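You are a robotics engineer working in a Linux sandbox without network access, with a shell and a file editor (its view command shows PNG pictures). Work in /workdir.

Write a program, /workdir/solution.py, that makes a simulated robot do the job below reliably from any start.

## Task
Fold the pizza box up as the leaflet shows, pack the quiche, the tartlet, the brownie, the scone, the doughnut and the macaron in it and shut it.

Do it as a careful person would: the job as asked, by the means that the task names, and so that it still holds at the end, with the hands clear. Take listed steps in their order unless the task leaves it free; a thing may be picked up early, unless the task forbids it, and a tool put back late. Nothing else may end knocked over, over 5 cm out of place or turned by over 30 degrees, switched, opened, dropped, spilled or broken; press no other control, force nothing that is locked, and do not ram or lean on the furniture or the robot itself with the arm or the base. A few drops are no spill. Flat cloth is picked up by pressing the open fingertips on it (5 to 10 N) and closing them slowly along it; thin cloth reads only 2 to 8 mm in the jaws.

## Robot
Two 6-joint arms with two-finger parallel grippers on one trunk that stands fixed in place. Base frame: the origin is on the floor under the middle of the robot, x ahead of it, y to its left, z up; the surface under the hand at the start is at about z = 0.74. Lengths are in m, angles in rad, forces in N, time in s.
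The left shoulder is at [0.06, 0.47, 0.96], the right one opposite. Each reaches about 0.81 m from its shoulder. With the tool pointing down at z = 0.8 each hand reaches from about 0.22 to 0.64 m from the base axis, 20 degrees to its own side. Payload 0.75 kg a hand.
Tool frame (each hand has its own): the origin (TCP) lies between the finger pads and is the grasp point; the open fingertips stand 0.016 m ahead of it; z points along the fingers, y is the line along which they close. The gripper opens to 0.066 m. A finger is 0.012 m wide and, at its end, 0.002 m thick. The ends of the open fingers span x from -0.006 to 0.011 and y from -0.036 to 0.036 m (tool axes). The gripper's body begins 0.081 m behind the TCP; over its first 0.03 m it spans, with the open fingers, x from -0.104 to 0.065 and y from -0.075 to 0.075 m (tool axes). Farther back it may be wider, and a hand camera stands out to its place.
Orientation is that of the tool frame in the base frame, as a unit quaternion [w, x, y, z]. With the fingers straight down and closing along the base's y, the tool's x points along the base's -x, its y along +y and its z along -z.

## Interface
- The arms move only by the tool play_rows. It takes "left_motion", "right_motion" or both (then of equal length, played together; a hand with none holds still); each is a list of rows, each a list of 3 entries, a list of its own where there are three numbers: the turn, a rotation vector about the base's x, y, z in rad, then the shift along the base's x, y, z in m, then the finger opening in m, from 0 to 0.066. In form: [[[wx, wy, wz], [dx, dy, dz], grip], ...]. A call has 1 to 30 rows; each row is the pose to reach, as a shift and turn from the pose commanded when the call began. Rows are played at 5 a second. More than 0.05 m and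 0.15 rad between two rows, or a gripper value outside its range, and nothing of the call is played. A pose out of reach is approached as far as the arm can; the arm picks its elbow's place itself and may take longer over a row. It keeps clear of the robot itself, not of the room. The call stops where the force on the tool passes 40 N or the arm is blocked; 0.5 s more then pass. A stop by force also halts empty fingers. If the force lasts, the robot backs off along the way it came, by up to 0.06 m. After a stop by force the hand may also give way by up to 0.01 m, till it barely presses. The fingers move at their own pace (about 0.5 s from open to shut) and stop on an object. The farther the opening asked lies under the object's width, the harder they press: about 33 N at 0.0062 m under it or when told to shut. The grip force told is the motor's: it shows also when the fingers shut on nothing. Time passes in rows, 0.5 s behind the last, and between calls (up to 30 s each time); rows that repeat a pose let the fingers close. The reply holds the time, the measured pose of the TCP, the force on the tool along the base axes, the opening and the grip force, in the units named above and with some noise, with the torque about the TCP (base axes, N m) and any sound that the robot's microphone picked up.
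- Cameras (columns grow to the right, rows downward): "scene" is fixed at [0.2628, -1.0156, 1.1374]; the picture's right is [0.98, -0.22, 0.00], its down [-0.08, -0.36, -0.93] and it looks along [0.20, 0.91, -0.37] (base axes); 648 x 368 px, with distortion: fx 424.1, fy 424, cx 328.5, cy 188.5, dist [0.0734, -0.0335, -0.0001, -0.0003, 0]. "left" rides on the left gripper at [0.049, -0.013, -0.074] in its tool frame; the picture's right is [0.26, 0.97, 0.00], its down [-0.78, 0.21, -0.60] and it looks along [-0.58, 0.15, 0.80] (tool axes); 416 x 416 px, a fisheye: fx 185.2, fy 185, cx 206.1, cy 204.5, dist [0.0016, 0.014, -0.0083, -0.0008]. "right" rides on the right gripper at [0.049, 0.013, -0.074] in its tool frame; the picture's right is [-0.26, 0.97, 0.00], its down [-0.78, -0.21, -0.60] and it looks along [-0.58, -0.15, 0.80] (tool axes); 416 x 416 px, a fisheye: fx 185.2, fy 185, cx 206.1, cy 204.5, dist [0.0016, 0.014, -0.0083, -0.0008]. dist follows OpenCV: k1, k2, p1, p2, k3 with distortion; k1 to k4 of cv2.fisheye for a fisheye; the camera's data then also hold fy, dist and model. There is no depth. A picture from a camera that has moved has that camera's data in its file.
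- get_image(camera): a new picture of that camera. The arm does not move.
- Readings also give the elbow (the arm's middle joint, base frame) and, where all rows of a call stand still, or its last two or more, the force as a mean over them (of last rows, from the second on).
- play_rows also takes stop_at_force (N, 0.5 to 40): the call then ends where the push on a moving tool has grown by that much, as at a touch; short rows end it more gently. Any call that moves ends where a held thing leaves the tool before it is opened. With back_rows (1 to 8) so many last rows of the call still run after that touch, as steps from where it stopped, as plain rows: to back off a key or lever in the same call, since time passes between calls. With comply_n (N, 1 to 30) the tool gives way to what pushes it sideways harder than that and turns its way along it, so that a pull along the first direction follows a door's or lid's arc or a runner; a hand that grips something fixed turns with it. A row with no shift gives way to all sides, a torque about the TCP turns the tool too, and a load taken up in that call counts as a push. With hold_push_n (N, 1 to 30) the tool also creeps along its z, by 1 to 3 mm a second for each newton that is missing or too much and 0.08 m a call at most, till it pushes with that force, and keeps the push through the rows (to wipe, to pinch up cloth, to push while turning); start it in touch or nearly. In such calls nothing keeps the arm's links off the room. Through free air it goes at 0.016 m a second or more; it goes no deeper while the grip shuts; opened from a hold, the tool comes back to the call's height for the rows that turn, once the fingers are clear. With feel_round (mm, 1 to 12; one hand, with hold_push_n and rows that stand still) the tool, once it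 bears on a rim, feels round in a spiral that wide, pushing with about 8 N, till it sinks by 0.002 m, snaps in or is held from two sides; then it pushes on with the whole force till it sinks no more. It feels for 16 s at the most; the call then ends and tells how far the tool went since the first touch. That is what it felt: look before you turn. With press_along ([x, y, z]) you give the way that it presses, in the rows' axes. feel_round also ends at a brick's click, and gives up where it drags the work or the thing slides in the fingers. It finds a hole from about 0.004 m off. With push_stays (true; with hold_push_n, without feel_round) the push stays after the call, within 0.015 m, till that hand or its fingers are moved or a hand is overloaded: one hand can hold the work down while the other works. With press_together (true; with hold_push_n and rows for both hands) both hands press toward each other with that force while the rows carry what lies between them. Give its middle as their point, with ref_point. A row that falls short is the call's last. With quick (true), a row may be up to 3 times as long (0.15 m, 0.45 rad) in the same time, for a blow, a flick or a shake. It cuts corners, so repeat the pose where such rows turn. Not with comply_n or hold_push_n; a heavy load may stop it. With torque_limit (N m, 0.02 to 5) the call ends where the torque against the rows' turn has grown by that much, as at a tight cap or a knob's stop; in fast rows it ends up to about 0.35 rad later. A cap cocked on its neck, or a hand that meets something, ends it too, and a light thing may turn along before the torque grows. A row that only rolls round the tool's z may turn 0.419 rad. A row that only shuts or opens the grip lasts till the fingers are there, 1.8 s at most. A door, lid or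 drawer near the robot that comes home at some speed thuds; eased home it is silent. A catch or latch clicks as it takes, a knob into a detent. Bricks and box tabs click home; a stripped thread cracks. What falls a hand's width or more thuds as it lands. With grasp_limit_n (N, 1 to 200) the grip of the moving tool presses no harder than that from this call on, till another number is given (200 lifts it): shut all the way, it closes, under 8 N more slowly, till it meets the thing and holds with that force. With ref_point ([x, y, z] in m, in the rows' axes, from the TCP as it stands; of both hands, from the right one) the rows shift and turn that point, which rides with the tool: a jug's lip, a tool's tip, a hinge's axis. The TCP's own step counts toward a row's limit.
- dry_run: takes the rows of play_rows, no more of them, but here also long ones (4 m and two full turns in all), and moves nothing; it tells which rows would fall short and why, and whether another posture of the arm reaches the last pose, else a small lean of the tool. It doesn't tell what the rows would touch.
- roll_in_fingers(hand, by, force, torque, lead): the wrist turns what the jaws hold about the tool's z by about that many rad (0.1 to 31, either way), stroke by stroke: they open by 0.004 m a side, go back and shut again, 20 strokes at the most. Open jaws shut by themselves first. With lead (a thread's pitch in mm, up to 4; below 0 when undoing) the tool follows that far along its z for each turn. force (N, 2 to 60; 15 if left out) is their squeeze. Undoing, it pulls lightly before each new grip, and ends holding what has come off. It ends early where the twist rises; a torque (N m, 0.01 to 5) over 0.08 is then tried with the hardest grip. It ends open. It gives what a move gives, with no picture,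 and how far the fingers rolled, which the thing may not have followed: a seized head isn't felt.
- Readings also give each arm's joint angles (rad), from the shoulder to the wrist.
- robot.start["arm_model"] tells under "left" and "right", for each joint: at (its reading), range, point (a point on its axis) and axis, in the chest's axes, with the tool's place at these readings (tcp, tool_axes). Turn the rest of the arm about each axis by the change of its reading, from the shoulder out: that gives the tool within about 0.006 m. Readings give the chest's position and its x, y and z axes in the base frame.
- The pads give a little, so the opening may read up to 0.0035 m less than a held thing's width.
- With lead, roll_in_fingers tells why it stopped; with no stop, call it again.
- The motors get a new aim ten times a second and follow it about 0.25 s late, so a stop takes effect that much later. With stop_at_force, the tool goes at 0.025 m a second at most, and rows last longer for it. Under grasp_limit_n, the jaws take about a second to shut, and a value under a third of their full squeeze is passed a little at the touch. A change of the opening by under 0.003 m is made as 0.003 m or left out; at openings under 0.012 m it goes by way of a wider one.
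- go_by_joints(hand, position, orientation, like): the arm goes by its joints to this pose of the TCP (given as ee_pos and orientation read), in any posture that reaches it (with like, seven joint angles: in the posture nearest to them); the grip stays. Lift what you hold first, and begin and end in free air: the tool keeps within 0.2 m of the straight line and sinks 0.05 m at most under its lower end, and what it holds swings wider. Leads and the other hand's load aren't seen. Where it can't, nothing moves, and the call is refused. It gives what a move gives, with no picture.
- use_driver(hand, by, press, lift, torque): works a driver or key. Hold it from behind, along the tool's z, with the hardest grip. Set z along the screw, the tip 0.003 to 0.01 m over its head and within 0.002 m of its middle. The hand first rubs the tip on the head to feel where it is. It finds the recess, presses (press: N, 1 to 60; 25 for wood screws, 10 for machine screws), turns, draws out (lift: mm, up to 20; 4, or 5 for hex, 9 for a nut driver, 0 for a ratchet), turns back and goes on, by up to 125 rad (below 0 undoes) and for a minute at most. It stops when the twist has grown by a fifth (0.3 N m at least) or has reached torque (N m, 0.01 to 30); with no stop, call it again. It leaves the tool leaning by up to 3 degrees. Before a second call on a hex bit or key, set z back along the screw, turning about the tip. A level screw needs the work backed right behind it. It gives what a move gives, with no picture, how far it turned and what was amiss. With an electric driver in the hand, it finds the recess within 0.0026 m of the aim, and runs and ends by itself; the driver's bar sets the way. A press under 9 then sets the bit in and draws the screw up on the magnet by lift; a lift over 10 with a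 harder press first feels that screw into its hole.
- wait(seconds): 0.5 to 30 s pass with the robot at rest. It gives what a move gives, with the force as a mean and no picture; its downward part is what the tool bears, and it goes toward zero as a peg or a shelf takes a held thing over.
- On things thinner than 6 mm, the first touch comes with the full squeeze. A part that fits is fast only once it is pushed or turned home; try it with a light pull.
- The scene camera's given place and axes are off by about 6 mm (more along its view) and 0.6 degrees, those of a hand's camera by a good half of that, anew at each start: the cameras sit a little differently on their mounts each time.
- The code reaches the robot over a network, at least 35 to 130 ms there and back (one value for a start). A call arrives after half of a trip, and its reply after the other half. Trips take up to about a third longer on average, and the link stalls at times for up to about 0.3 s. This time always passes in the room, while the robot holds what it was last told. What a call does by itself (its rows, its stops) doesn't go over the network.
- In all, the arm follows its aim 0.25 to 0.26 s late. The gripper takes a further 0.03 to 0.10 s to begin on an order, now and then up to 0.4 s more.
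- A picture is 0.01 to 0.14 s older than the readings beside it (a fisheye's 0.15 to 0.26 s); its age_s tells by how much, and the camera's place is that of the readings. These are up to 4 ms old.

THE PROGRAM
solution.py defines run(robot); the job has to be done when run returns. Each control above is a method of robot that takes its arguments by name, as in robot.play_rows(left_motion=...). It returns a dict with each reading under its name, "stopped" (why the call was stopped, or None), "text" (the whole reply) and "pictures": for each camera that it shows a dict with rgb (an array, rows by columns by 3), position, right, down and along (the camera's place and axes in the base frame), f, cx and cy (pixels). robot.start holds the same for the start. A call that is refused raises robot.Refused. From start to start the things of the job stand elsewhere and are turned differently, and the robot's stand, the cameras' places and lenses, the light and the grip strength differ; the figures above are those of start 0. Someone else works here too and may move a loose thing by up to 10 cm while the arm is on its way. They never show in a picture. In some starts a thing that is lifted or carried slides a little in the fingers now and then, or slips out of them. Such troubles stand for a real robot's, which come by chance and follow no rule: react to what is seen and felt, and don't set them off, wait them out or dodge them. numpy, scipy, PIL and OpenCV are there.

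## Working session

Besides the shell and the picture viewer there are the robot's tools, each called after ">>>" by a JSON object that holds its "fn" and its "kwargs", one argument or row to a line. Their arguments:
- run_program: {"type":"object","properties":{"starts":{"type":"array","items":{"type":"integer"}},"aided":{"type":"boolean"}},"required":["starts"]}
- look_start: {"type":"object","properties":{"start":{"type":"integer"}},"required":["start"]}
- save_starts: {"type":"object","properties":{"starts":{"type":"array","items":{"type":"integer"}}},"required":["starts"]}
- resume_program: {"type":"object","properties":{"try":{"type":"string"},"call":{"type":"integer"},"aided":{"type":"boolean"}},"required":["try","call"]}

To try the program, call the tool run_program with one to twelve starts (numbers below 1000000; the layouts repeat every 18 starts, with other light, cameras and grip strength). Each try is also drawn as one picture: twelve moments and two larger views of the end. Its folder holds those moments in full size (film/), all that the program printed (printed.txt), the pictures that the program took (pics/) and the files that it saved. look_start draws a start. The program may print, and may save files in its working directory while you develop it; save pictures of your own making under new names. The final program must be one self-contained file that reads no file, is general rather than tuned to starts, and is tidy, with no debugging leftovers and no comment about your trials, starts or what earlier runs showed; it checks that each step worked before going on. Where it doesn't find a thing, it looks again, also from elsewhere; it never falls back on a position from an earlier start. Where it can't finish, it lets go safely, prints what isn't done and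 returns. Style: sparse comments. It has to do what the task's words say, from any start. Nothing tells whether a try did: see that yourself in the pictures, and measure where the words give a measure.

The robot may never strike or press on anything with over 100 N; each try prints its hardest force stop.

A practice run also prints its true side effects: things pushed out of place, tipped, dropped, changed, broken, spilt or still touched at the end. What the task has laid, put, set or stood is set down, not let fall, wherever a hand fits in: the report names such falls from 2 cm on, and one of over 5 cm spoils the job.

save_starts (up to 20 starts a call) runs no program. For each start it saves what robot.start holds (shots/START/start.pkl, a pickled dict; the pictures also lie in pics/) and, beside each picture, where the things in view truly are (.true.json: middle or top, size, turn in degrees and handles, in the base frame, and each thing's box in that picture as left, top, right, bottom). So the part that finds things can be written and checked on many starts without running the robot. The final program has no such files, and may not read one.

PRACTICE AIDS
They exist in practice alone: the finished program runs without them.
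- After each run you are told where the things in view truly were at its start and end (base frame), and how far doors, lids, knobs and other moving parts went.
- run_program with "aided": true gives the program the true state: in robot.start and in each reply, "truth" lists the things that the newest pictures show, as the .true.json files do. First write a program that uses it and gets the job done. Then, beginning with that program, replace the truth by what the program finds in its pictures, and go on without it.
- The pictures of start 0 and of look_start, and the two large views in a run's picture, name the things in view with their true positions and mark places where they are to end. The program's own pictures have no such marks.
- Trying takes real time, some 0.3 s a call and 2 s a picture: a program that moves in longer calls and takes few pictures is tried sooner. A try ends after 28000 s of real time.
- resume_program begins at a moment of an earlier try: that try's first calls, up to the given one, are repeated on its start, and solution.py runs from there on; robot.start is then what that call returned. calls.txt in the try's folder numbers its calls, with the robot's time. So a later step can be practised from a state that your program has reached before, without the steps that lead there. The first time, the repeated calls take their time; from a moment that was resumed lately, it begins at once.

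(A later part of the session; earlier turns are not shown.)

```bash
cd /workdir && cat src/fold.py && cat src/model.py
```

```text
FLAT = 0.42
LENGTH = {'side': 0.0496, 'wing': 0.0418, 'flap': 0.0416, 'top': 0.0543}
SPOTS = {'side': (0, -0.03, 0.03, -0.06, 0.06), 'wing': (-0.01, -0.04, 0.02), 'flap': (0, -0.03, 0.03), 'top': (0, -0.015, 0.015)}


def along(a):
    return vec(np.cos(a), np.sin(a))


def outward(a):
    return vec(np.sin(a), -np.cos(a))


def finger(F, c, pitch, x, z, roll, w):
    """The tool across the crease F, with the low corner of its inner fingertip at (x, z); c tells which way round it is."""
    R = ry(-roll) @ rx(pitch) @ aim(-EZ, c * EY)
    return F @ held(R, vec(x, 0, z), TIP - np.clip(c * pitch * 10, -1, 1) * CORNER - c * w / 2 * EY)


class Fold:
    """One fingertip holds the card down inside a crease while the other bends the panel beyond it."""

    def __init__(self, job, name, hand, c, pitch, s):
        self.job, self.name, self.hand, self.c, self.pitch, self.s = job, name, hand, c, pitch, s
        self.arm, self.length, self.floor = job.arm[hand], LENGTH[name.strip('+-')], 0.0
        self.creases = ['top', 'inner'] if name == 'top' else [name]
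        self.update()

    def update(self):
        world = self.job.world
        self.F, self.rest = world.crease(self.name, self.s), sum(world.angles[n] for n in self.creases)
        self.flat = self.rest < FLAT
        self.start = np.clip(self.rest, 0, 0.12) if self.flat else self.rest

    def at(self, a, z, roll, w):
        return finger(self.F, self.c, self.pitch, -a, z + self.floor, roll, w)

    def tip(self, w):
        return TIP - self.c * w / 2 * EY

    def bear(self, a, states, force, grips=None, **options):
        """Play (roll, opening) states with the inner fingertip pressing; then take its height as the card's."""
        arm, poses = self.arm, [self.at(a, CARD / 2, *k) for k in states]
        widths = [w for _, w in states]
        loads = [wrench(T, -f * EZ, self.tip(w)) for T, f, w in zip(poses, np.broadcast_to(force, len(poses)), widths)]
        self.job.play(self.hand, poses, widths if grips is None else grips, loads, **options)
        higher = apply(arm.pose, self.tip(arm.width))[2] - apply(poses[-1], self.tip(widths[-1]))[2]
        self.floor, arm.wanted = np.clip(self.floor + higher, -0.005, 0.005), arm.q

    def inside(self):
        """How far the inner fingertip is from the crease."""
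        return -apply(inv(self.F) @ self.arm.pose, self.tip(self.arm.width))[0]

    def plan(self, want, a=None):
        """The inner fingertip's distance from the crease, the angle that can be reached, and (roll, opening) by angle."""
        length, start = self.length, self.start
        a = a or min(0.0605 - length * np.cos(start), 0.028 if self.name == 'top' else length + 0.004)
        most = min(0.87, np.arcsin(min(1, 0.026 / a)))

        def edge(t):
            return vec(a, -CARD / 2) + length * along(t) + 0.0015 * outward(t)

        def state(t):
            roll = min(max(np.interp(t, angles, stuck), 0.65 * (t - start - 0.6)), most)
            w = edge(t) @ along(roll) if t - roll < np.pi / 2 else (0.0015 + a * np.sin(t)) / np.sin(t - roll)
            return roll, min(OPEN, w + 0.004 * (self.name == 'top') * min(1, t / 2))

        # While the edge sticks to the outer pad, the hand has to roll along with it.
        up, angles = edge(start)[1] + 0.0025 * self.flat, np.linspace(start, np.pi, 80)
        edges = vec(a, -CARD / 2) + (length * along(angles.clip(0, 2)) + 0.0015 * outward(angles.clip(0, 2))).T
        stuck = np.maximum.accumulate(np.arctan2(edges[:, 1], edges[:, 0]) - np.arcsin((up / np.linalg.norm(edges, axis=1)).clip(-1, 1)))
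        locked = angles[(stuck > most) & (angles - most < 1.05)]
        return a, min(want, *locked, most + np.arccos(max(-1, (0.003 - a * np.cos(most)) / length))), state

    def path(self, want):
        a, end, state = self.plan(want)
        return [self.at(a, 0.06, 0, OPEN)] + [self.at(a, 0, *state(t)) for t in np.linspace(self.start, end, 6)]

    def catch(self, a, w, press):
        """Find the roll at which the outer fingertip skims the table, and shut on the card's edge."""
        job, arm, roll, wide = self.job, self.arm, -0.045, min(OPEN, w + 0.005)
        for _ in range(3):
            job.move(self.hand, self.at(a, 0.009, roll, wide), wide, exact=0.0015)
            self.bear(a, [(roll, wide)] * 3, [1, 4, 6])
            self.bear(a, [(roll, x) for x in (wide, wide, w + 0.002, w, w)], press, [wide] + [0] * 4, grasp_limit_n=6)
            tell(job, f'catch {roll:.3f} floor {self.floor * 1e3:.1f} (w{w * 1e3:.0f}) a{self.inside() * 1e3:.0f}', self.hand)  #dev
            if arm.squeeze > 3 and arm.width > self.length - 0.003:
                return roll
            roll += 0.015 if self.inside() < a - 0.0025 else -0.015
            self.bear(a, [(roll, x) for x in np.linspace(arm.width + 0.003, wide, 3)], [6, 3, 0])
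            job.move(self.hand, self.at(a, 0.03, roll, wide))
            job.look(self.hand)
            self.update()
        raise Trouble('the edge slips from the finger')

    def bend(self, want, hold=0):
        job, hand, arm, press = self.job, self.hand, self.arm, 27
        job.travel(hand, self.at(self.plan(want)[0], 0.035 + 0.03 * np.sin(self.rest), 0, OPEN), OPEN)
        job.look(hand)
        self.update()
        a, end, state = self.plan(want)
        last, w, below = self.start, state(self.start)[1], 0
        if self.flat:
            below = self.catch(a, w, press) - state(last)[0]
            a, end, state = self.plan(want, np.clip(self.inside(), 0.002, a))
        else:
            job.move(hand, self.at(a, 0.008, 0, OPEN), exact=0.0015)
            self.bear(a, [(0, OPEN)] * 3, [1, 4, 6])
            self.bear(a, [(0, x) for x in (OPEN, w + 0.002, w)], press, [OPEN, w, w - 0.005], grasp_limit_n=6)
        holding = True
        while holding and last < end - 0.01:
            angles = np.linspace(last, min(end, last + 0.55), 7)[1:] if last > 0.3 else np.linspace(last, 0.36, 15)[1:]
            states, last = [(r + below, x) for r, x in map(state, angles)], angles[-1]
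            nip = 0.002 if angles[0] - states[0][0] > 0.95 else 0.016 if self.flat else 0.008
            self.expect(last)
            grips = [min(x - nip, max(arm.grip, arm.width - 0.002)) for _, x in states]
            self.bear(a, states, press, grips, grasp_limit_n=20 if last > 1.6 else 12 if self.flat else 9)
            tell(job, f'bend {np.degrees(last):.0f} r{states[-1][0]:.2f} (w{states[-1][1] * 1e3:.0f}) a{self.inside() * 1e3:.0f}', hand)  #dev
            holding = arm.squeeze > 3 or arm.width > states[-1][1] - 0.012
        if not holding:
            self.expect(angles[0])
        elif hold and last > 2.2:
            self.bear(a, states[-1:] * 4, press, states[-1][1] - 0.008)
            tell(job, 'nipped', hand)  #dev
            job.take(job.robot.wait(seconds=hold))
        self.release(max(0, state(last)[0]), last > 1.6)
        job.glance(hand)

    def expect(self, bent):
        """Where the panel should spring back to."""
        rest, n = max(self.rest, 0.55 * (bent - 0.26)), len(self.creases)
        for name in self.creases:
            self.job.expect(name, rest / n, (0.3 if bent > 0.6 else 0.1) / n)

    def release(self, roll, unroll):
        """Lift the fingertips before the jaws open, so that the inner one doesn't dig into the card."""
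        a, w, end = self.inside(), self.arm.width, 0 if unroll else roll
        self.floor = max(self.floor, -0.002)
        self.job.play(self.hand, [self.at(a, z, roll, w) for z in (0.001, 0.003, 0.006)])
        states = np.linspace((0.006, roll, min(OPEN, self.arm.width + 0.003)), (0.006, end, OPEN), 8)
        away = [self.at(a + 0.006 * end, 0.025, end, OPEN), self.at(a, 0.065, 0, OPEN), self.at(a + 0.05, 0.09, 0, OPEN)]
        away = [self.at(a, 0.009, end, OPEN), away[0]] + through(away)
        self.job.play(self.hand, [self.at(a, *k) for k in states] + away, [k[2] for k in states] + [OPEN] * len(away), free=True)


def on_inner(front, top, inner, r):
    """A point on the outer face of the inner wall, seen along the front crease."""
    return 0.05 * along(front) + 0.007 * along(front + top) + r * along(front + top + inner) + 0.0015 * outward(front + top + inner)


def on_lid(back, lid, r, off=0.0):
    """A point on the outer face of the lid, or `off` it, seen along the back crease."""
    return 0.05 * along(back) + r * along(back + lid) + (0.0015 + off) * outward(back + lid)


def on_flap(back, lid, flap, r, off=0.0015):
    return on_lid(back, lid, 0.1935, -0.0015) + r * along(back + lid + flap) + off * outward(back + lid + flap)


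def jaws(outer, tilt, push=(0, 0), w=OPEN):
    """Both fingertips and their pushes, from the outer one, seen along the front crease."""
    return np.array([outer, outer + w * vec(-np.cos(tilt), np.sin(tilt)), push, (0, 0)])


def straddle(F, c, pitch, state):
    """The tool's pose, opening and load for such a state."""
    outer, inner, *pushes = state
    w = np.linalg.norm(inner - outer)
    T = finger(F, c, pitch, *inner, -np.arctan2(inner[1] - outer[1], outer[0] - inner[0]), w)
    return T, w, sum(wrench(T, F[:3, :3] @ vec(f[0], 0, f[1]), TIP + side * c * w / 2 * EY) for f, side in zip(pushes, (1, -1)))


def raising(top, inner):
    """The outer fingertip scoops up the inner wall's edge, stands the front wall up and creases its top."""
    lean = 0.42

    def scoop(front):
        curl = np.interp(front, [0, 0.37, 0.8], [0, 0.28, 0.33])
        shape, a = (front, top + curl, inner + curl), front + top + inner + 2 * curl
        edge = on_inner(*shape, 0.0473)
        d = min((edge[1] - 0.002) / np.cos(lean), np.interp(front, [0.1, 0.5], [0.025, 0.019]))
        tip = edge - d * (vec(np.sin(lean), np.cos(lean)) if a < np.pi / 2 - lean else along(a))
        push = outward(a) * np.interp(front, [0, 0.26, 1.2], [0, 1.5, 2.5]) + along(a) * np.interp(front, [0, 0.15, 0.3], [3, 2, 0])
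        return jaws(tip, lean, -push)

    def crease(t):
        i = max(inner + 0.2, 0.6 * t)
        return jaws(on_inner(1.55, t, i, 0.028), np.interp(t, [top, 1.2], [lean, 0.3]), -outward(1.55 + t + i) * (3 + 2 * t))

    states = [jaws(scoop(0)[0] + (0.012, z), lean) for z in (0.05, 0.002)]
    return states + [scoop(f) for f in (0, 0.07, 0.17, 0.3, 0.5, 0.75, 1.0, 1.2)] + [crease(t) for t in np.linspace(top + 0.25, max(1.25, top + 0.5), 6)]


def rolling(front0, top0, inner0):
    """One fingertip backs the front wall while the other rolls the inner wall over and down."""
    r = 0.027

    def state(front, top, inner, bend=1.0, back=0.0):
        a = front + top + inner
        tip = on_inner(front, top, inner, r) + back * outward(a)
        low = np.interp(top + inner, [1.3, 2.2, 3.14], [0.036, 0.03, 0.023])
        d = tip - low * along(front) - 0.0015 * outward(front)
        tilt = np.arctan2(d[1], -d[0])
        push = -outward(a) * bend * 0.12 / r
        backing = -outward(front) * max(0, 0.12 - tip[0] * push[1] + tip[1] * push[0]) / low * (tilt < 0.8)
        return np.array([tip + min(OPEN, np.linalg.norm(d)) * along(-min(tilt, 0.8)), tip, backing, push])

    states = [state(front0, top0, inner0, 0, 0.015)]
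    states.insert(0, states[0] + [(0, 0.05), (0, 0.05), (0, 0), (0, 0)])
    states += [state(front0 + k * (1.47 - front0), top0 + 0.15 * k, inner0 + 0.08 * k, 0.5 * k) for k in np.linspace(0, 1, 5)]
    first = min(top0 + inner0 + 0.23, 1.85)
    for both in np.linspace(first + 0.17, 2.55, max(2, round((2.55 - first) / 0.17))):
        top = np.interp(both, [first, 1.9, 3.14], [min(top0 + 0.15, 1.4), 1.4, 1.55])
        states.append(state(np.interp(both, [2, 2.9], [1.47, 1.55]), top, both - top))
    return states


def tucking(lid, flap, r=0.028, push=1.0):
    """One fingertip on the lid and the other on its flap, seen along the back crease."""
    back = np.pi / 2
    return np.array([on_lid(back, lid, 0.166), on_flap(back, lid, flap, r), -outward(back + lid) * 2 * push,
                     -outward(back + lid + flap) * 0.16 / r * push])


def pressing(lid, force=2.0):
    """One fingertip on the lid and the other clear of the front wall."""
    tip = on_lid(np.pi / 2, lid, 0.166)
    return np.array([tip, tip - (0.058, 0.014), (0, -force), (0, 0)])


def ear_pose(world, name, c, pitch, roll, angle, up=0.0, returning=False):
    """The pose and opening with one fingertip behind the side wall and the other on its ear."""
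    sx, sy = (1 if name[-1] == '+' else -1), (1 if name[0] == 'f' else -1)
    R = ry(sx * roll) @ rx(pitch) @ aim(-EZ, c * EY)
    side = 1.58 if returning else np.interp(angle, [1.3, 2.0], [world.angles['side' + name[-1]], 1.55])
    u = 0.046 * np.sin(angle) - 0.008 * np.clip(1.8 - angle, 0, 1)
    v = 0.046 * np.cos(angle) + 0.009 - np.interp(angle, [1.6, 2.8], [0, 0.004])
    w = np.clip(u + (0.002 if returning else np.interp(angle, [1.4, 2.0], [0.02, 0.002])), 0.002, OPEN)
    point = vec(sx * (0.0965 + 0.042 * np.cos(side) - u), sy * (0.098 + v), 0.042 * np.sin(side) + u * np.cos(side) + up)
    return world.box @ held(R, point, TIP - 0.016 * EZ - sx * np.sign(R[0, 1]) * w / 2 * EY), w


# The box's own frame: x toward its left side, y toward its front, z up from the middle of the card.
TABLE, CARD = 0.74, 0.003


def make_panels():
    def mirrored(points):
        return points + [(-x, y) for x, y in points[::-1]]

    panels = {'base': (None, (0, 0), (1, 0), mirrored([(.0965, -.1015), (.0965, .1015)]))}
    for name, parent, at, way, half in [
            ('front', 'base', .1015, 1, [(.098, .1015), (.098, .1515)]),
            ('top', 'front', .1515, 1, [(.094, .1515), (.094, .1585)]),
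            ('inner', 'top', .1585, 1, [(.0935, .1585), (.091, .2058)]),
            ('back', 'base', -.1015, -1, [(.097, -.1515), (.097, -.1015)]),
            ('lid', 'back', -.1515, -1, [(.092, -.345), (.092, -.1515)]),
            ('flap', 'lid', -.345, -1, [(.075, -.3866), (.0874, -.345)])]:
        panels[name] = (parent, (0, at), (0, way), mirrored(half))
    for s, tag in ((1, '+'), (-1, '-')):
        for name, parent, at, way, shape in [
                ('side', 'base', (.0965, 0), (1, 0), [(.0965, -.098), (.1461, -.098), (.1461, .098), (.0965, .098)]),
                ('front ear', 'side' + tag, (.12, .098), (0, 1),
                 [(.0998, .098), (.1461, .098), (.1461, .1325), (.1349, .1575), (.0998, .1575)]),
                ('back ear', 'side' + tag, (.12, -.098), (0, -1),
                 [(.0995, -.1551), (.1344, -.1551), (.1443, -.1351), (.1443, -.098), (.0995, -.098)]),
                ('wing', 'lid', (.092, -.25), (1, 0),
                 [(.092, -.3384), (.1338, -.3217), (.1338, -.2024), (.1162, -.172), (.1, -.1587), (.092, -.155)])]:
            panels[name + tag] = (parent, (s * at[0], at[1]), (s * way[0], way[1]), [(s * x, y) for x, y in shape[::s]])
    return panels


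PANELS = make_panels()
NAMES = list(PANELS)
HINGES = NAMES[1:]
WALL = ('front', 'top', 'inner')
CUT, HOLE, FOLD = range(3)


def lineage(name):
    return [] if name == 'base' else lineage(PANELS[name][0]) + [name]


def make_marks():
    """Points along every edge and crease: panel, kind, hinge, place, outward direction."""
    marks = []

    def add(name, kind, hinge, a, b):
        a, b = vec(*a, 0), vec(*b, 0)
        n = max(1, int(np.linalg.norm(b - a) / 0.005))
        for t in (np.arange(n) + 0.5) / n:
            marks.append((NAMES.index(name), kind, hinge, a + t * (b - a), np.cross(unit(b - a), EZ)))

    for name, (_, _, _, shape) in PANELS.items():
        near = [n for n in HINGES if n == name or PANELS[n][0] == name]
        for a, b in zip(shape, shape[1:] + shape[:1]):
            on = [n for n in near if all(abs(np.dot(np.subtract(p, PANELS[n][1]), PANELS[n][2])) < 1e-4 for p in (a, b))]
            if on:
                add(name, FOLD, NAMES.index(on[0]), a, b)
            elif name == 'inner' and a[1] == b[1]:
                for x0, x1, y in ((.091, .073, .2058), (.068, .038, .2087), (.033, -.033, .2058),
                                  (-.038, -.068, .2087), (-.073, -.091, .2058)):
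                    add(name, CUT, 0, (x0, y), (x1, y))
            else:
                add(name, CUT, 0, a, b)
    for x0, x1 in ((.035, .0715), (-.0715, -.035)):
        slot = [(x0, .092), (x0, .0973), (x1, .0973), (x1, .092)]
        for a, b in zip(slot, slot[1:] + slot[:1]):
            add('base', HOLE, 0, a, b)
    return [np.array(column) for column in zip(*marks)]


MARK_PANEL, MARK_KIND, MARK_HINGE, MARK_AT, MARK_OUT = make_marks()
MOVED_BY = np.array([[h in lineage(n) for h in HINGES] for n in NAMES])


def panel_frames(box, angles):
    """For each panel, the transform from its place in the flat blank to its place in the room."""
    frames = {'base': box}
    for name in HINGES:
        parent, at, way, _ = PANELS[name]
        R = rotv(np.cross(vec(*way, 0), EZ) * angles[name])
        frames[name] = frames[parent] @ frame(R, vec(*at, 0) - R @ vec(*at, 0))
    return frames


def first_hit(frames, eye, directions, skip=None):
    """Distance along each ray to the nearest panel."""
    best = np.full(len(directions), np.inf)
    for k, name in enumerate(NAMES):
        R = frames[name][:3, :3]
        o, d = (eye - frames[name][:3, 3]) @ R, directions @ R
        t = -o[2] / np.where(np.abs(d[:, 2]) < 1e-9, 1e-9, d[:, 2])
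        inside = (t > 0) & (beyond(o[:2] + d[:, :2] * t[:, None], PANELS[name][3]) < 0)
        if skip is not None:
            inside &= skip != k
        best[inside] = np.minimum(best, t)[inside]
    return best


def beyond(points, shape):
    """How far points lie outside a convex outline."""
    shape = np.array(shape)
    out = (np.roll(shape, -1, 0) - shape) @ [[0, -1], [1, 0]]
    out = out / np.linalg.norm(out, axis=1)[:, None]
    return (points[:, :2] @ out.T - (shape * out).sum(1)).max(1)
```

```bash
cd /workdir && cat src/track.py
```

```text
MOUNT = {h: frame(Rot.from_matrix([[-s * .2556, -.7758, -.5768], [.9667, -s * .205, -s * .1528],
                                   [0, -.5967, .8024]]).as_matrix(), (.0488, s * .0128, -.0732))
         for h, s in SIGN.items()}
OPEN, TIP = 0.066, vec(0.0034, 0, 0.016)
PLAY = vec(5, 2, 4, 5, 5, 7) * 1e-3
LOCAL = vec(4, 3, 5, 8, 8, 8) * 1e-3
CELL = 0.004
GROUND = np.stack(np.meshgrid(np.arange(0.1, 0.85, CELL), np.arange(-0.8, 0.6, CELL)), -1)
UNMARKED = [NAMES.index(n) for n in WALL]


def sample(image, uv, order=1):
    uv = uv.astype(np.float32)
    flat = uv.reshape(len(uv), -1, 2)
    return cv2.remap(image, flat[..., 0], flat[..., 1], order).reshape(uv.shape[:-1] + image.shape[2:])


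def peak(values, steps):
    j = values[:, 1:-1].argmax(1) + 1
    i = np.arange(len(j))
    a, b, c = values[i, j - 1], values[i, j], values[i, j + 1]
    shift = np.clip(0.5 * (a - c) / np.minimum(a - 2 * b + c, -1e-6), -1, 1)
    return steps[j] + shift * (steps[1] - steps[0]), np.where((b >= a) & (b >= c), b, 0)


def lay(view, C, image, grid, z):
    """An image laid on a level plane, and which of its cells are in sight."""
    points = np.c_[grid.reshape(-1, 2), np.full(grid[..., 0].size, z)]
    uv = view.project(C, points).reshape(grid.shape)
    ahead = (points - C[:3, 3]) @ C[:3, 2] > 0.3 * np.linalg.norm(points - C[:3, 3], axis=1)
    return sample(image, uv), view.clear(uv) & ahead.reshape(grid.shape[:2])


def brownness(view, C, z):
    chroma, seen = lay(view, C, view.chroma, GROUND, z)
    return (np.clip((chroma - 0.09) / 0.05, -1, 1) * seen).astype(np.float32)


def match(clues, turns, near, span):
    """The place and turn at which outlines fit maps of the table best."""
    best, n = (-np.inf,), 125
    for turn in turns:
        score = np.where(np.abs(GROUND - near).max(2) > span, -np.inf, 0)
        for evidence, outline in clues:
            inside = np.zeros((2 * n + 1, 2 * n + 1), np.float32)
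            for shape in outline(turn):
                cv2.fillConvexPoly(inside, np.round(shape / CELL + n).astype(np.int32), 1)
            kernel = 2 * inside - 0.7 * cv2.erode(inside, np.ones((9, 9))) - cv2.dilate(inside, np.ones((9, 9)))
            score = score + cv2.filter2D(evidence, -1, kernel, borderType=cv2.BORDER_CONSTANT)
        best = max(best, (score.max(), *GROUND.reshape(-1, 2)[score.argmax()], turn))
    return best[1:]


class View:
    """A picture, with the arm's readings that go with it."""

    def __init__(self, cam, hand, q=None, way=None, read=None):
        self.cam, self.hand, self.q, self.way, self.read = cam, hand, q, way, read
        rgb = cam['rgb'].astype(np.float32)
        self.rgb = rgb
        bright = rgb.mean(2)
        grey = (bright > 0.5 * np.percentile(bright, 90)) & (rgb.max(2) < 250)
        grey &= np.abs(np.log((rgb[..., 0] + 1) / (rgb[..., 2] + 1))) < 0.27
        grey &= np.abs(np.log((2 * rgb[..., 1] + 1) / (rgb[..., 0] + rgb[..., 2] + 1))) < 0.08
        white = np.median(rgb[grey] / bright[grey, None], 0) if grey.sum() > 300 else np.ones(3)
        self.rgb = rgb = cv2.GaussianBlur(rgb / white.astype(np.float32), (0, 0), 0.7)
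        self.brown = rgb[..., 0] - rgb[..., 2]
        self.bright = rgb.mean(2)
        self.chroma = self.brown / (rgb[..., 0] + rgb[..., 2] + 12)
        self.robot = np.zeros(self.bright.shape, np.uint8)

    def mask(self, C, spheres, mount=None, width=None):
        """Mark the pixels that the robot itself takes up."""
        h, w = self.robot.shape
        y, x = np.indices((h, w))
        sight = rays(self.cam, np.c_[x[2::4, 2::4].ravel(), y[2::4, 2::4].ravel()]) @ C[:3, :3].T
        to = spheres[:, :3] - C[:3, 3]
        hit = (sight @ to.T > np.sqrt(((to**2).sum(1) - (spheres[:, 3] + 0.008)**2).clip(1e-6))).any(1)
        self.robot = cv2.resize(hit.reshape(x[2::4, 2::4].shape).astype(np.uint8), (w, h), interpolation=cv2.INTER_NEAREST)
        if mount is not None:
            for s in (-1, 1):
                points = [(x0 + dx * t, s * (width / 2 + dy), .016 - t) for t in np.linspace(0, .06, 7)
                          for x0, dx in ((.0083, .2), (-.0015, -.35)) for dy in (-.09 * t * (dx < 0), .002 + .45 * t)]
                cv2.fillConvexPoly(self.robot, cv2.convexHull(self.project(mount, np.array(points)).round().astype(np.int32)), 1)
            self.robot[(y > 0.62 * h) & (self.bright < 105) & (self.chroma < 0.075)] = 1
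            self.robot = cv2.dilate(self.robot, np.ones((9, 9)))
            self.robot[np.hypot(x - self.cam['cx'], y - self.cam['cy']) > 195] = 1
        self.robot[[0, -1]] = self.robot[:, [0, -1]] = 1
        return self

    def clear(self, uv):
        h, w = self.robot.shape
        inside = (uv > 0).all(-1) & (uv[..., 0] < w - 1) & (uv[..., 1] < h - 1)
        return inside & (sample(self.robot, uv, 0) == 0)

    def project(self, C, points):
        return pixels(self.cam, (points - C[:3, 3]) @ C[:3, :3])

    def normals(self, C, points, along, out):
        """Pixels, the edges' outward normals in the picture, and pixels per metre of a shift."""
        uv = self.project(C, points)
        J = np.stack([(self.project(C, points + e * 1e-4) - uv) / 1e-4 for e in np.eye(3)], 2)
        t = np.einsum('nij,nj->ni', J, along)
        n = np.c_[-t[:, 1], t[:, 0]] / (np.linalg.norm(t, axis=1)[:, None] + 1e-9)
        grad = np.einsum('ni,nij->nj', n, J)
        flip = np.where((grad * out).sum(1) < 0, -1, 1)[:, None]
        return uv, n * flip, grad * flip, t

    def profile(self, image, uv, n, t, steps):
        spread = t[:, None, None] * vec(-0.0016, 0, 0.0016)[:, None]
        return sample(image, uv[:, None, None] + steps[:, None, None] * n[:, None, None] + spread).mean(2)


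class World:
    """Kalman filter over the box's pose, its creases, and the errors of both arms and their cameras."""

    def __init__(self):
        sizes = [('box', vec(.1, .1, .5)), ('angles', np.full(len(HINGES), 1e-3)), ('scene', vec(.008, .008, .008, .005, .005, .008))]
        for h in HANDS:
            sizes += [(h + 'offset', vec(.03, .012, .02, .05, .05, .05)), (h + 'local', LOCAL), (h + 'play', PLAY / 2),
                      (h + 'mount', vec(.004, .004, .004, .003, .003, .005))]
        ends = np.cumsum([len(s) for _, s in sizes])
        self.at = {name: np.arange(e - len(s), e) for (name, s), e in zip(sizes, ends)}
        self.x = np.zeros(ends[-1])
        self.P = np.diag(np.concatenate([s for _, s in sizes])**2)
        self.anchor = {h: np.zeros(6) for h in HANDS}
        for h in HANDS:
            self.x[self.at[h + 'play']] = PLAY

    def get(self, name):
        return self.x[self.at[name]]

    @property
    def box(self):
        x, y, yaw = self.get('box')
        return frame(rz(yaw), (x, y, TABLE + CARD / 2))

    @property
    def angles(self):
        return dict(zip(HINGES, self.get('angles')))

    def frames(self, **changed):
        return panel_frames(self.box, {**self.angles, **changed})

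    def forget(self, index, value, spread):
        self.x[index] = value
        self.P[index, :] = self.P[:, index] = 0
        self.P[index, index] = np.square(spread)

    def set_angle(self, name, value, spread=0.15):
        self.forget(self.at['angles'][HINGES.index(name)], value, spread)

    def loosen(self, shift=0.003, turn=0.015):
        i, j = self.at['box'], self.at['angles']
        self.P[i, i] += vec(shift, shift, turn)**2
        self.P[j, j] += (np.abs(self.x[j]) > 0.05) * 0.015**2

    def crease(self, name, s=0.0):
        """A frame on a crease, s from its middle: x toward the panel that hangs on it, z up from the other."""
        parent, at, way, _ = PANELS[name]
        x = vec(*way, 0)
        return self.frames()[parent] @ frame(np.array([x, np.cross(EZ, x), EZ]).T, vec(*at, 0) + s * np.abs(np.cross(x, EZ)))

    def shadows(self, eye, z, turn):
        """The panels' outlines as they lie on the plane z when seen from `eye`, with the box turned so."""
        frames = panel_frames(frame(rz(turn), self.box[:3, 3]), self.angles)
        corners = [apply(frames[n], np.c_[PANELS[n][3], np.zeros(len(PANELS[n][3]))]) for n in NAMES]
        return [eye[:2] + (c - eye)[:, :2] * ((eye[2] - z) / (eye[2] - c[:, 2:]).clip(0.05)) for c in corners]

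    def memory(self, hand, q):
        return np.exp(-np.linalg.norm((q - self.anchor[hand]) * [1, 1, 1, .5, .5, .3]) / 0.7)

    def error(self, hand, q, way):
        """True joint angles less those read."""
        return self.get(hand + 'offset') + self.get(hand + 'local') * self.memory(hand, q) - self.get(hand + 'play') * way

    def tool(self, hand, q, way, read):
        return fk(hand, q + self.error(hand, q, way)) @ inv(fk(hand, q)) @ read

    def arrive(self, hand, q):
        a, i = self.memory(hand, q), self.at[hand + 'local']
        self.x[i] *= a
        self.P[i, :] *= a
        self.P[:, i] *= a
        self.P[i, i] += (1 - a * a) * LOCAL**2 + 0.0007**2
        self.anchor[hand] = q

    def mount(self, hand):
        m = self.get(hand + 'mount')
        return MOUNT[hand] @ frame(rotv(m[:3]), m[3:])

    def camera(self, view):
        if view.hand == 'scene':
            m = self.get('scene')
            return camera_frame(view.cam) @ frame(rotv(m[:3]), m[3:])
        return self.tool(view.hand, view.q, view.way, view.read) @ self.mount(view.hand)

    def arm_rows(self, H, hand, q, way, points, grad):
        """How a measurement grad . point changes with the joint errors, for points that ride on the hand."""
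        _, on, axes = chain(hand, q + self.error(hand, q, way))
        lever = np.stack([(np.cross(a, points - p) * grad).sum(1) for p, a in zip(on, axes)], 1)
        H[:, self.at[hand + 'offset']] = H[:, self.at[hand + 'local']] = lever
        H[:, self.at[hand + 'play']] = -lever * way

    def camera_rows(self, view, C, points, grad):
        H = np.zeros((len(points), len(self.x)))
        if view.hand != 'scene':
            self.arm_rows(H, view.hand, view.q, view.way, points, -grad)
        i = self.at['scene' if view.hand == 'scene' else view.hand + 'mount']
        H[:, i] = -np.c_[np.cross(points - C[:3, 3], grad) @ C[:3, :3], grad @ C[:3, :3]]
        return H

    def update(self, measure, rounds):
        """Iterated robust update; measure(k) gives residuals, their rows and their spread."""
        x0, info = self.x.copy(), np.linalg.inv(self.P)
        for k in range(rounds):
            r, H, sigma, scale = measure(k)
            step = np.zeros(len(x0))
            for _ in range(4):
                w = 1 / sigma**2 / (1 + ((r - H @ step) / scale)**2)
                A = info + H.T @ (H * w[:, None])
                step = np.linalg.solve(A, H.T @ (w * r) - info @ (self.x - x0))
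            self.x = self.x + step
        self.P = np.linalg.inv(A)

    def marks(self, view, frames, faint=False):
        """The outlines and creases that this picture should show."""
        C = self.camera(view)
        eye = C[:3, 3]
        panel, kind, hinge = np.tile([MARK_PANEL, MARK_KIND, MARK_HINGE], 2)
        T = np.array([frames[n] for n in NAMES])[panel]
        side = np.repeat([1, -1], len(MARK_AT))
        face, out = T[:, :3, 2] * side[:, None], np.einsum('nij,nj->ni', T[:, :3, :3], np.tile(MARK_OUT, (2, 1)))
        points = np.einsum('nij,nj->ni', T[:, :3, :3], np.tile(MARK_AT, (2, 1))) + T[:, :3, 3] + face * CARD / 2
        far = np.linalg.norm(points - eye, axis=1)
        sight = (points - eye) / far[:, None]
        shows, rim = -(sight * face).sum(1), -(sight * out).sum(1)
        lying = (points[:, 2] < TABLE + 2 * CARD) & (np.abs(face[:, 2]) > 0.99)
        bend = np.array([0] + [np.arccos(min(1, frames[h][:3, 2] @ frames[PANELS[h][0]][:3, 2])) for h in HINGES])[hinge]
        crease = (kind == FOLD) & (bend < 0.1) & (panel == hinge) & (side > 0) & ~np.isin(hinge, UNMARKED)
        ok = np.where(lying | crease, shows > 0.12, (shows > 0) != (rim > 0)) & (sight @ C[:3, 2] > 0.3)
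        ok &= (kind != FOLD) | crease | (bend > 0.5) & ((side < 0) | lying)
        panel, kind, face, out, points, far, sight, rim, lying, crease = [
            a[ok] for a in (panel, kind, face, out, points, far, sight, rim, lying, crease)]
        uv, n, grad, t = view.normals(C, points, np.cross(face, out), out + face * ~(lying | crease)[:, None])
        ok = view.clear(uv) & (first_hit(frames, eye, sight, panel) > far - 0.005) & (np.linalg.norm(t, axis=1) > 60)
        free = np.isinf(first_hit(frames, eye, rays(view.cam, uv + 2.5 * n) @ C[:3, :3].T, panel))
        ok &= (kind == HOLE) | crease | free | (kind == CUT) & (faint | lying & (rim > 0.4))
        return C, [a[ok] for a in (panel, points, uv, n, grad, t, crease, free)]

    def edges(self, view, frames, reach):
        C, (panel, points, uv, n, grad, t, crease, _) = self.marks(view, frames)
        if len(uv) < 3:
            return np.zeros(0), np.zeros((0, len(self.x))), np.zeros(0, bool), panel, crease
        H = self.camera_rows(view, C, points, grad)
        H[:, self.at['box']] = np.c_[grad[:, :2], np.cross(points - self.box[:3, 3], grad)[:, 2]]
        for k, name in enumerate(HINGES):
            _, at, way, _ = PANELS[name]
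            axis = frames[name][:3, :3] @ np.cross(vec(*way, 0), EZ)
            H[:, self.at['angles'][k]] = MOVED_BY[panel, k] * (np.cross(axis, points - apply(frames[name], vec(*at, 0))) * grad).sum(1)
        radius = np.clip(2 + 2.5 * np.sqrt(((H @ self.P) * H).sum(1)), 2.5, reach)
        steps = np.arange(-np.ceil(radius.max()) - 4.5, np.ceil(radius.max()) + 4.6, 0.5)
        brown = view.profile(view.brown, uv, n, t, steps)
        bright = view.profile(view.bright, uv, n, t, steps)
        drop = (brown[:, 7:-9] - brown[:, 9:-7]) / (0.5 * brown[:, 4:-12].clip(0) + 25)
        dip = (0.5 * (bright[:, :-16] + bright[:, 16:]) + np.minimum(bright[:, :-16], bright[:, 16:])) / 1.5
        dip = (dip * 0.75 - bright[:, 8:-8]) / (bright[:, 8:-8] + 20) * 4
        steps = steps[8:-8]
        strength = np.where(crease[:, None], dip, drop) * (1 - 0.4 * (steps / radius[:, None])**2)
        r, best = peak(np.where(np.abs(steps) <= radius[:, None] + 0.5, strength, 0), steps)
        found = (best > 0.09) & view.clear(uv + r[:, None] * n) & ~(crease & (radius > 6))
        self.debug = (uv, n, r, found)  #dev
        return r, H, found, panel, crease

    def see(self, view, reach=20, unsure=()):
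        """Refine everything from a picture, leaving out the panels that hang on the creases `unsure`."""
        reaches = [reach]
        while reaches[-1] > 3:
            reaches.append(max(3, reaches[-1] * 0.6))
        reaches.append(3)
        steady = ~MOVED_BY[:, [HINGES.index(n) for n in unsure]].any(1)

        def measure(k):
            r, H, found, panel, crease = self.edges(view, self.frames(), reaches[k])
            found &= steady[panel]
            return r[found], H[found], np.where(crease[found], 1.8, 1.2), max(0.6, reaches[k] / 5)

        self.update(measure, len(reaches))

    def surprise(self, x, P):
        """How unlikely it is that the arms' and cameras' errors have changed so much from the state x."""
        i = np.concatenate([k for name, k in self.at.items() if name not in ('box', 'angles') and 'mount' not in name])
        change = (self.x - x)[i]
        return change @ np.linalg.solve(P[np.ix_(i, i)], change)

    def agreement(self, view):
        """The share of the expected edges that lie where they should."""
        r, _, found, _, crease = self.edges(view, self.frames(), 3)
        self.expected = (~crease).sum()  #dev
        return (found & ~crease & (np.abs(r) < 1.5)).sum() / ((~crease).sum() + 8)

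    def doubtful(self, view):
        """The creases of panels that are in view but not where they are thought to be."""
        r, _, found, panel, crease = self.edges(view, self.frames(), 3)
        shown, met = [np.bincount(panel[k & ~crease], minlength=len(NAMES)) for k in (True, found & (np.abs(r) < 1.5))]
        lost = [name for name, n, m in zip(NAMES, shown, met) if n >= 12 and m < 0.25 * n]
        return {c for name in lost for c in lineage(name) if self.angles[c] > 0.05}

    def search(self, view, guesses):
        """Try the creases `guesses` (name: angle, spread) at all likely angles; tells which of them the picture settles."""
        names = list(guesses)
        mean, spread = np.array(list(guesses.values())).T
        ways = list(np.eye(len(names)))
        ways += [ways[i] - ways[j] for j, n in enumerate(names) for i, m in enumerate(names) if PANELS[n][0] == m]
        scores = {}

        def rate(angles):
            key = tuple(np.round(angles, 3))
            if key not in scores:
                scores[key] = self.likeness(view, self.frames(**dict(zip(names, angles)))) - 0.5 * (((angles - mean) / spread)**2).sum()
            return scores[key]

        best = mean
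        for way in ways * min(2, len(names)):
            trials = [best + way * k * 0.06 for k in range(-30, 31)]
            best = max((a for a in trials if (a > -0.05).all() and (np.abs(a - mean) <= 3 * spread).all() and (a - mean < 0.35).all()), key=rate, default=best)
        for name, angle, s in zip(names, best, spread):
            self.set_angle(name, angle, min(s, 0.05))
        lead = [min(rate(best) - rate(best + k * way) for k in (-.48, -.36, -.24, .24, .36, .48)) for way in ways[:len(names)]]
        self.leads = dict(zip(names, lead))  #dev
        return [name for name, by in zip(names, lead) if by > 3]

    def fit(self, view, guesses, span=0.0):
        """Fit the box, which may seem `span` off its place, to a picture; tells how well, and which guesses it settles."""
        settled = []
        for name, (angle, _) in guesses.items():
            self.set_angle(name, angle, 0.01)
        if span:
            self.pull(view, self.locate([view], span))
        if guesses:
            spread = self.P.copy()
            self.see(view, unsure=guesses)
            self.P = spread
            settled = self.search(view, guesses)
        self.see(view, 7 if guesses else 20)
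        return self.agreement(view), settled

    def fit_wall(self, views):
        """Fit the front wall from every shape in which it can rest; tells how well."""
        x, P, fits = self.x, self.P, []
        for front, over in [*product((0, .35, .7, 1.05), (0, .4, .8, 1.3, 1.9)), (1.57, 3.14)]:
            self.x, self.P, top = x.copy(), P.copy(), min(0.6 * over, 1.4)
            for name, angle in zip(WALL, (front, top, over - top)):
                self.set_angle(name, angle, 0.13)
            for view in views:
                self.see(view, 25)
            front, top, inner = [self.angles[n] for n in WALL]
            if min(front, top, inner) > -0.2 and (top + inner > 2.8 if front > 1.3 else top + inner < 2.3):
                fits.append((sum(self.likeness(v, self.frames()) for v in views), self.x, self.P))
        _, self.x, self.P = max(fits, key=lambda k: k[0], default=(0, x, P))
        self.leads = {'wall': [(round(k[0]), *np.degrees(k[1][self.at['angles'][:3]]).round()) for k in sorted(fits, key=lambda k: -k[0])]}  #dev
        return min(self.agreement(v) for v in views)

    def pull(self, view, seems):
        """Share out between the box and the camera that the box seems to be at `seems`."""
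        local = vec((.1, .1, 0), (-.1, .1, 0), (.1, -.2, 0), (-.1, -.2, 0)).repeat(2, 0)
        grad, spread = np.tile(np.eye(3)[:2], (4, 1)), self.P.copy()
        seen = apply(inv(self.camera(view)) @ frame(rz(seems[2]), (*seems[:2], TABLE)), local)

        def measure(_):
            C, points = self.camera(view), apply(self.box, local)
            H = self.camera_rows(view, C, points, grad)
            H[:, self.at['box']] = np.c_[grad[:, :2], np.cross(points - self.box[:3, 3], grad)[:, 2]]
            return ((apply(C, seen) - points) * grad).sum(1), H, 0.006, 1.0

        self.update(measure, 2)
        self.P = spread

    def locate(self, views, span):
        """Find the box roughly from its brown outline, within `span` of where it was."""
        x, y, yaw = self.get('box')

        def outline(eye, turn):
            return [shape - (x, y) for shape in self.shadows(eye, TABLE, turn)]

        clues = [(brownness(v, self.camera(v), TABLE), partial(outline, self.camera(v)[:3, 3])) for v in views]
        turns = yaw + np.arange(-span, span + 1e-6, 0.01) * 4
        return match(clues, turns, (x, y), span)

    def likeness(self, view, frames, slack=1.5):
        """How well the picture bears out the edges that it would show with the panels so."""
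        _, (_, _, uv, n, _, t, crease, free) = self.marks(view, frames, True)
        if len(uv) < 3:
            return 0.0
        steps = np.arange(-slack - 1, slack + 1.1, 0.5)
        brown, bright = [view.profile(image, uv, n, t, steps) for image in (view.brown, view.bright)]
        drop = ((brown[:, :-4] - brown[:, 4:]) / (0.5 * brown[:, :-4].clip(0) + 25)).max(1)
        step = np.abs(np.log((bright[:, :-4] + 15) / (bright[:, 4:] + 15))).max(1)
        score = np.where(free, np.clip(drop / 0.3, 0, 1) - 0.5, 0.7 * (np.clip(step / 0.2, 0, 1) - 0.5))
        spacing, apart = np.linalg.norm(t, axis=1) * 0.005, uv - uv[:, None]
        across, by = [np.abs((apart * way[:, None]).sum(2)) for way in (n, n[:, ::-1] * (1, -1))]
        sharing = ((across < 3) & (by < np.maximum(spacing, 3)[:, None] / 2)).sum(1)
        return (score / sharing)[~crease].sum()

    def see_fingers(self, view, width):
        """Find where the camera sits on its hand from the outline of the fingertips."""
        points, along, out = [], [], []
        for s in (-1, 1):
            a, b = vec(.0083, s * width / 2, .016), vec(-.0015, s * width / 2, .016)
            points += [a + (b - a) * t for t in (.2, .35, .5, .65, .8)]
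            along, out = along + [EX] * 5, out + [EZ] * 5
            for t in np.linspace(.002, .026, 7):
                d, e = vec(.2046, s * .4148, -1), vec(-.35, s * .0945, -1)
                points += [a + d * t + vec(0, s * .0021, 0), b + e * t]
                along, out = along + [d, e], out + [EX, -EX]
        points, along, out = np.array(points), np.array(along), np.array(out)
        edge = np.tile([0] * 5 + [1, 2] * 7, 2) + np.repeat([0, 3], 19)
        i, image = self.at[view.hand + 'mount'], view.bright + 1.5 * view.brown.clip(0)
        level = np.log(image + 20)
        C = self.mount(view.hand)
        n = view.normals(C, points, along, out)[1]

        def rate(shifts):
            moved = apply(inv(C), points) - (shifts - self.x[i[3:]])[:, None]
            at = pixels(view.cam, moved.reshape(-1, 3)).reshape(len(shifts), -1, 2)
            contrast = (sample(level, at + 1.5 * n) - sample(level, at - 1.5 * n)).clip(-0.1, 0.35)
            edges = np.array([contrast[:, edge == k].mean(1) for k in range(6)])
            return (edges.min(0) + edges.mean(0)) / 2

        score, first = rate(self.x[None, i[3:]])[0], self.P[i[3], i[3]] > 0.002**2
        self.note = score.round(2)  #dev
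        if first or score < 0.26:
            grid = np.linspace(-0.009, 0.009, 31)
            shifts = np.stack(np.meshgrid(grid, grid, 1.6 * grid), -1).reshape(-1, 3)
            scores = rate(shifts)
            self.note = score.round(2), scores.max().round(2)  #dev
            if scores.max() > (0.25 if first else max(0.22, score + 0.1)):
                self.forget(i[3:], shifts[scores.argmax()], 0.0019)
            elif first or score < 0.15:
                return

        def measure(k):
            C = self.mount(view.hand)
            uv, n, grad, t = view.normals(C, points, along, out)
            H = np.zeros((len(points), len(self.x)))
            H[:, i] = -np.c_[np.cross(points - C[:3, 3], grad) @ C[:3, :3], grad @ C[:3, :3]]
            steps = np.arange(-3.5, 3.6, 0.5)
            v = view.profile(image, uv, n, t * 0.5, steps)
            r, best = peak(v[:, 2:] - v[:, :-2], steps[1:-1])
            return r[best > 10], H[best > 10], 1.0, 3.0 if k == 0 else 0.7

        self.update(measure, 4)
```

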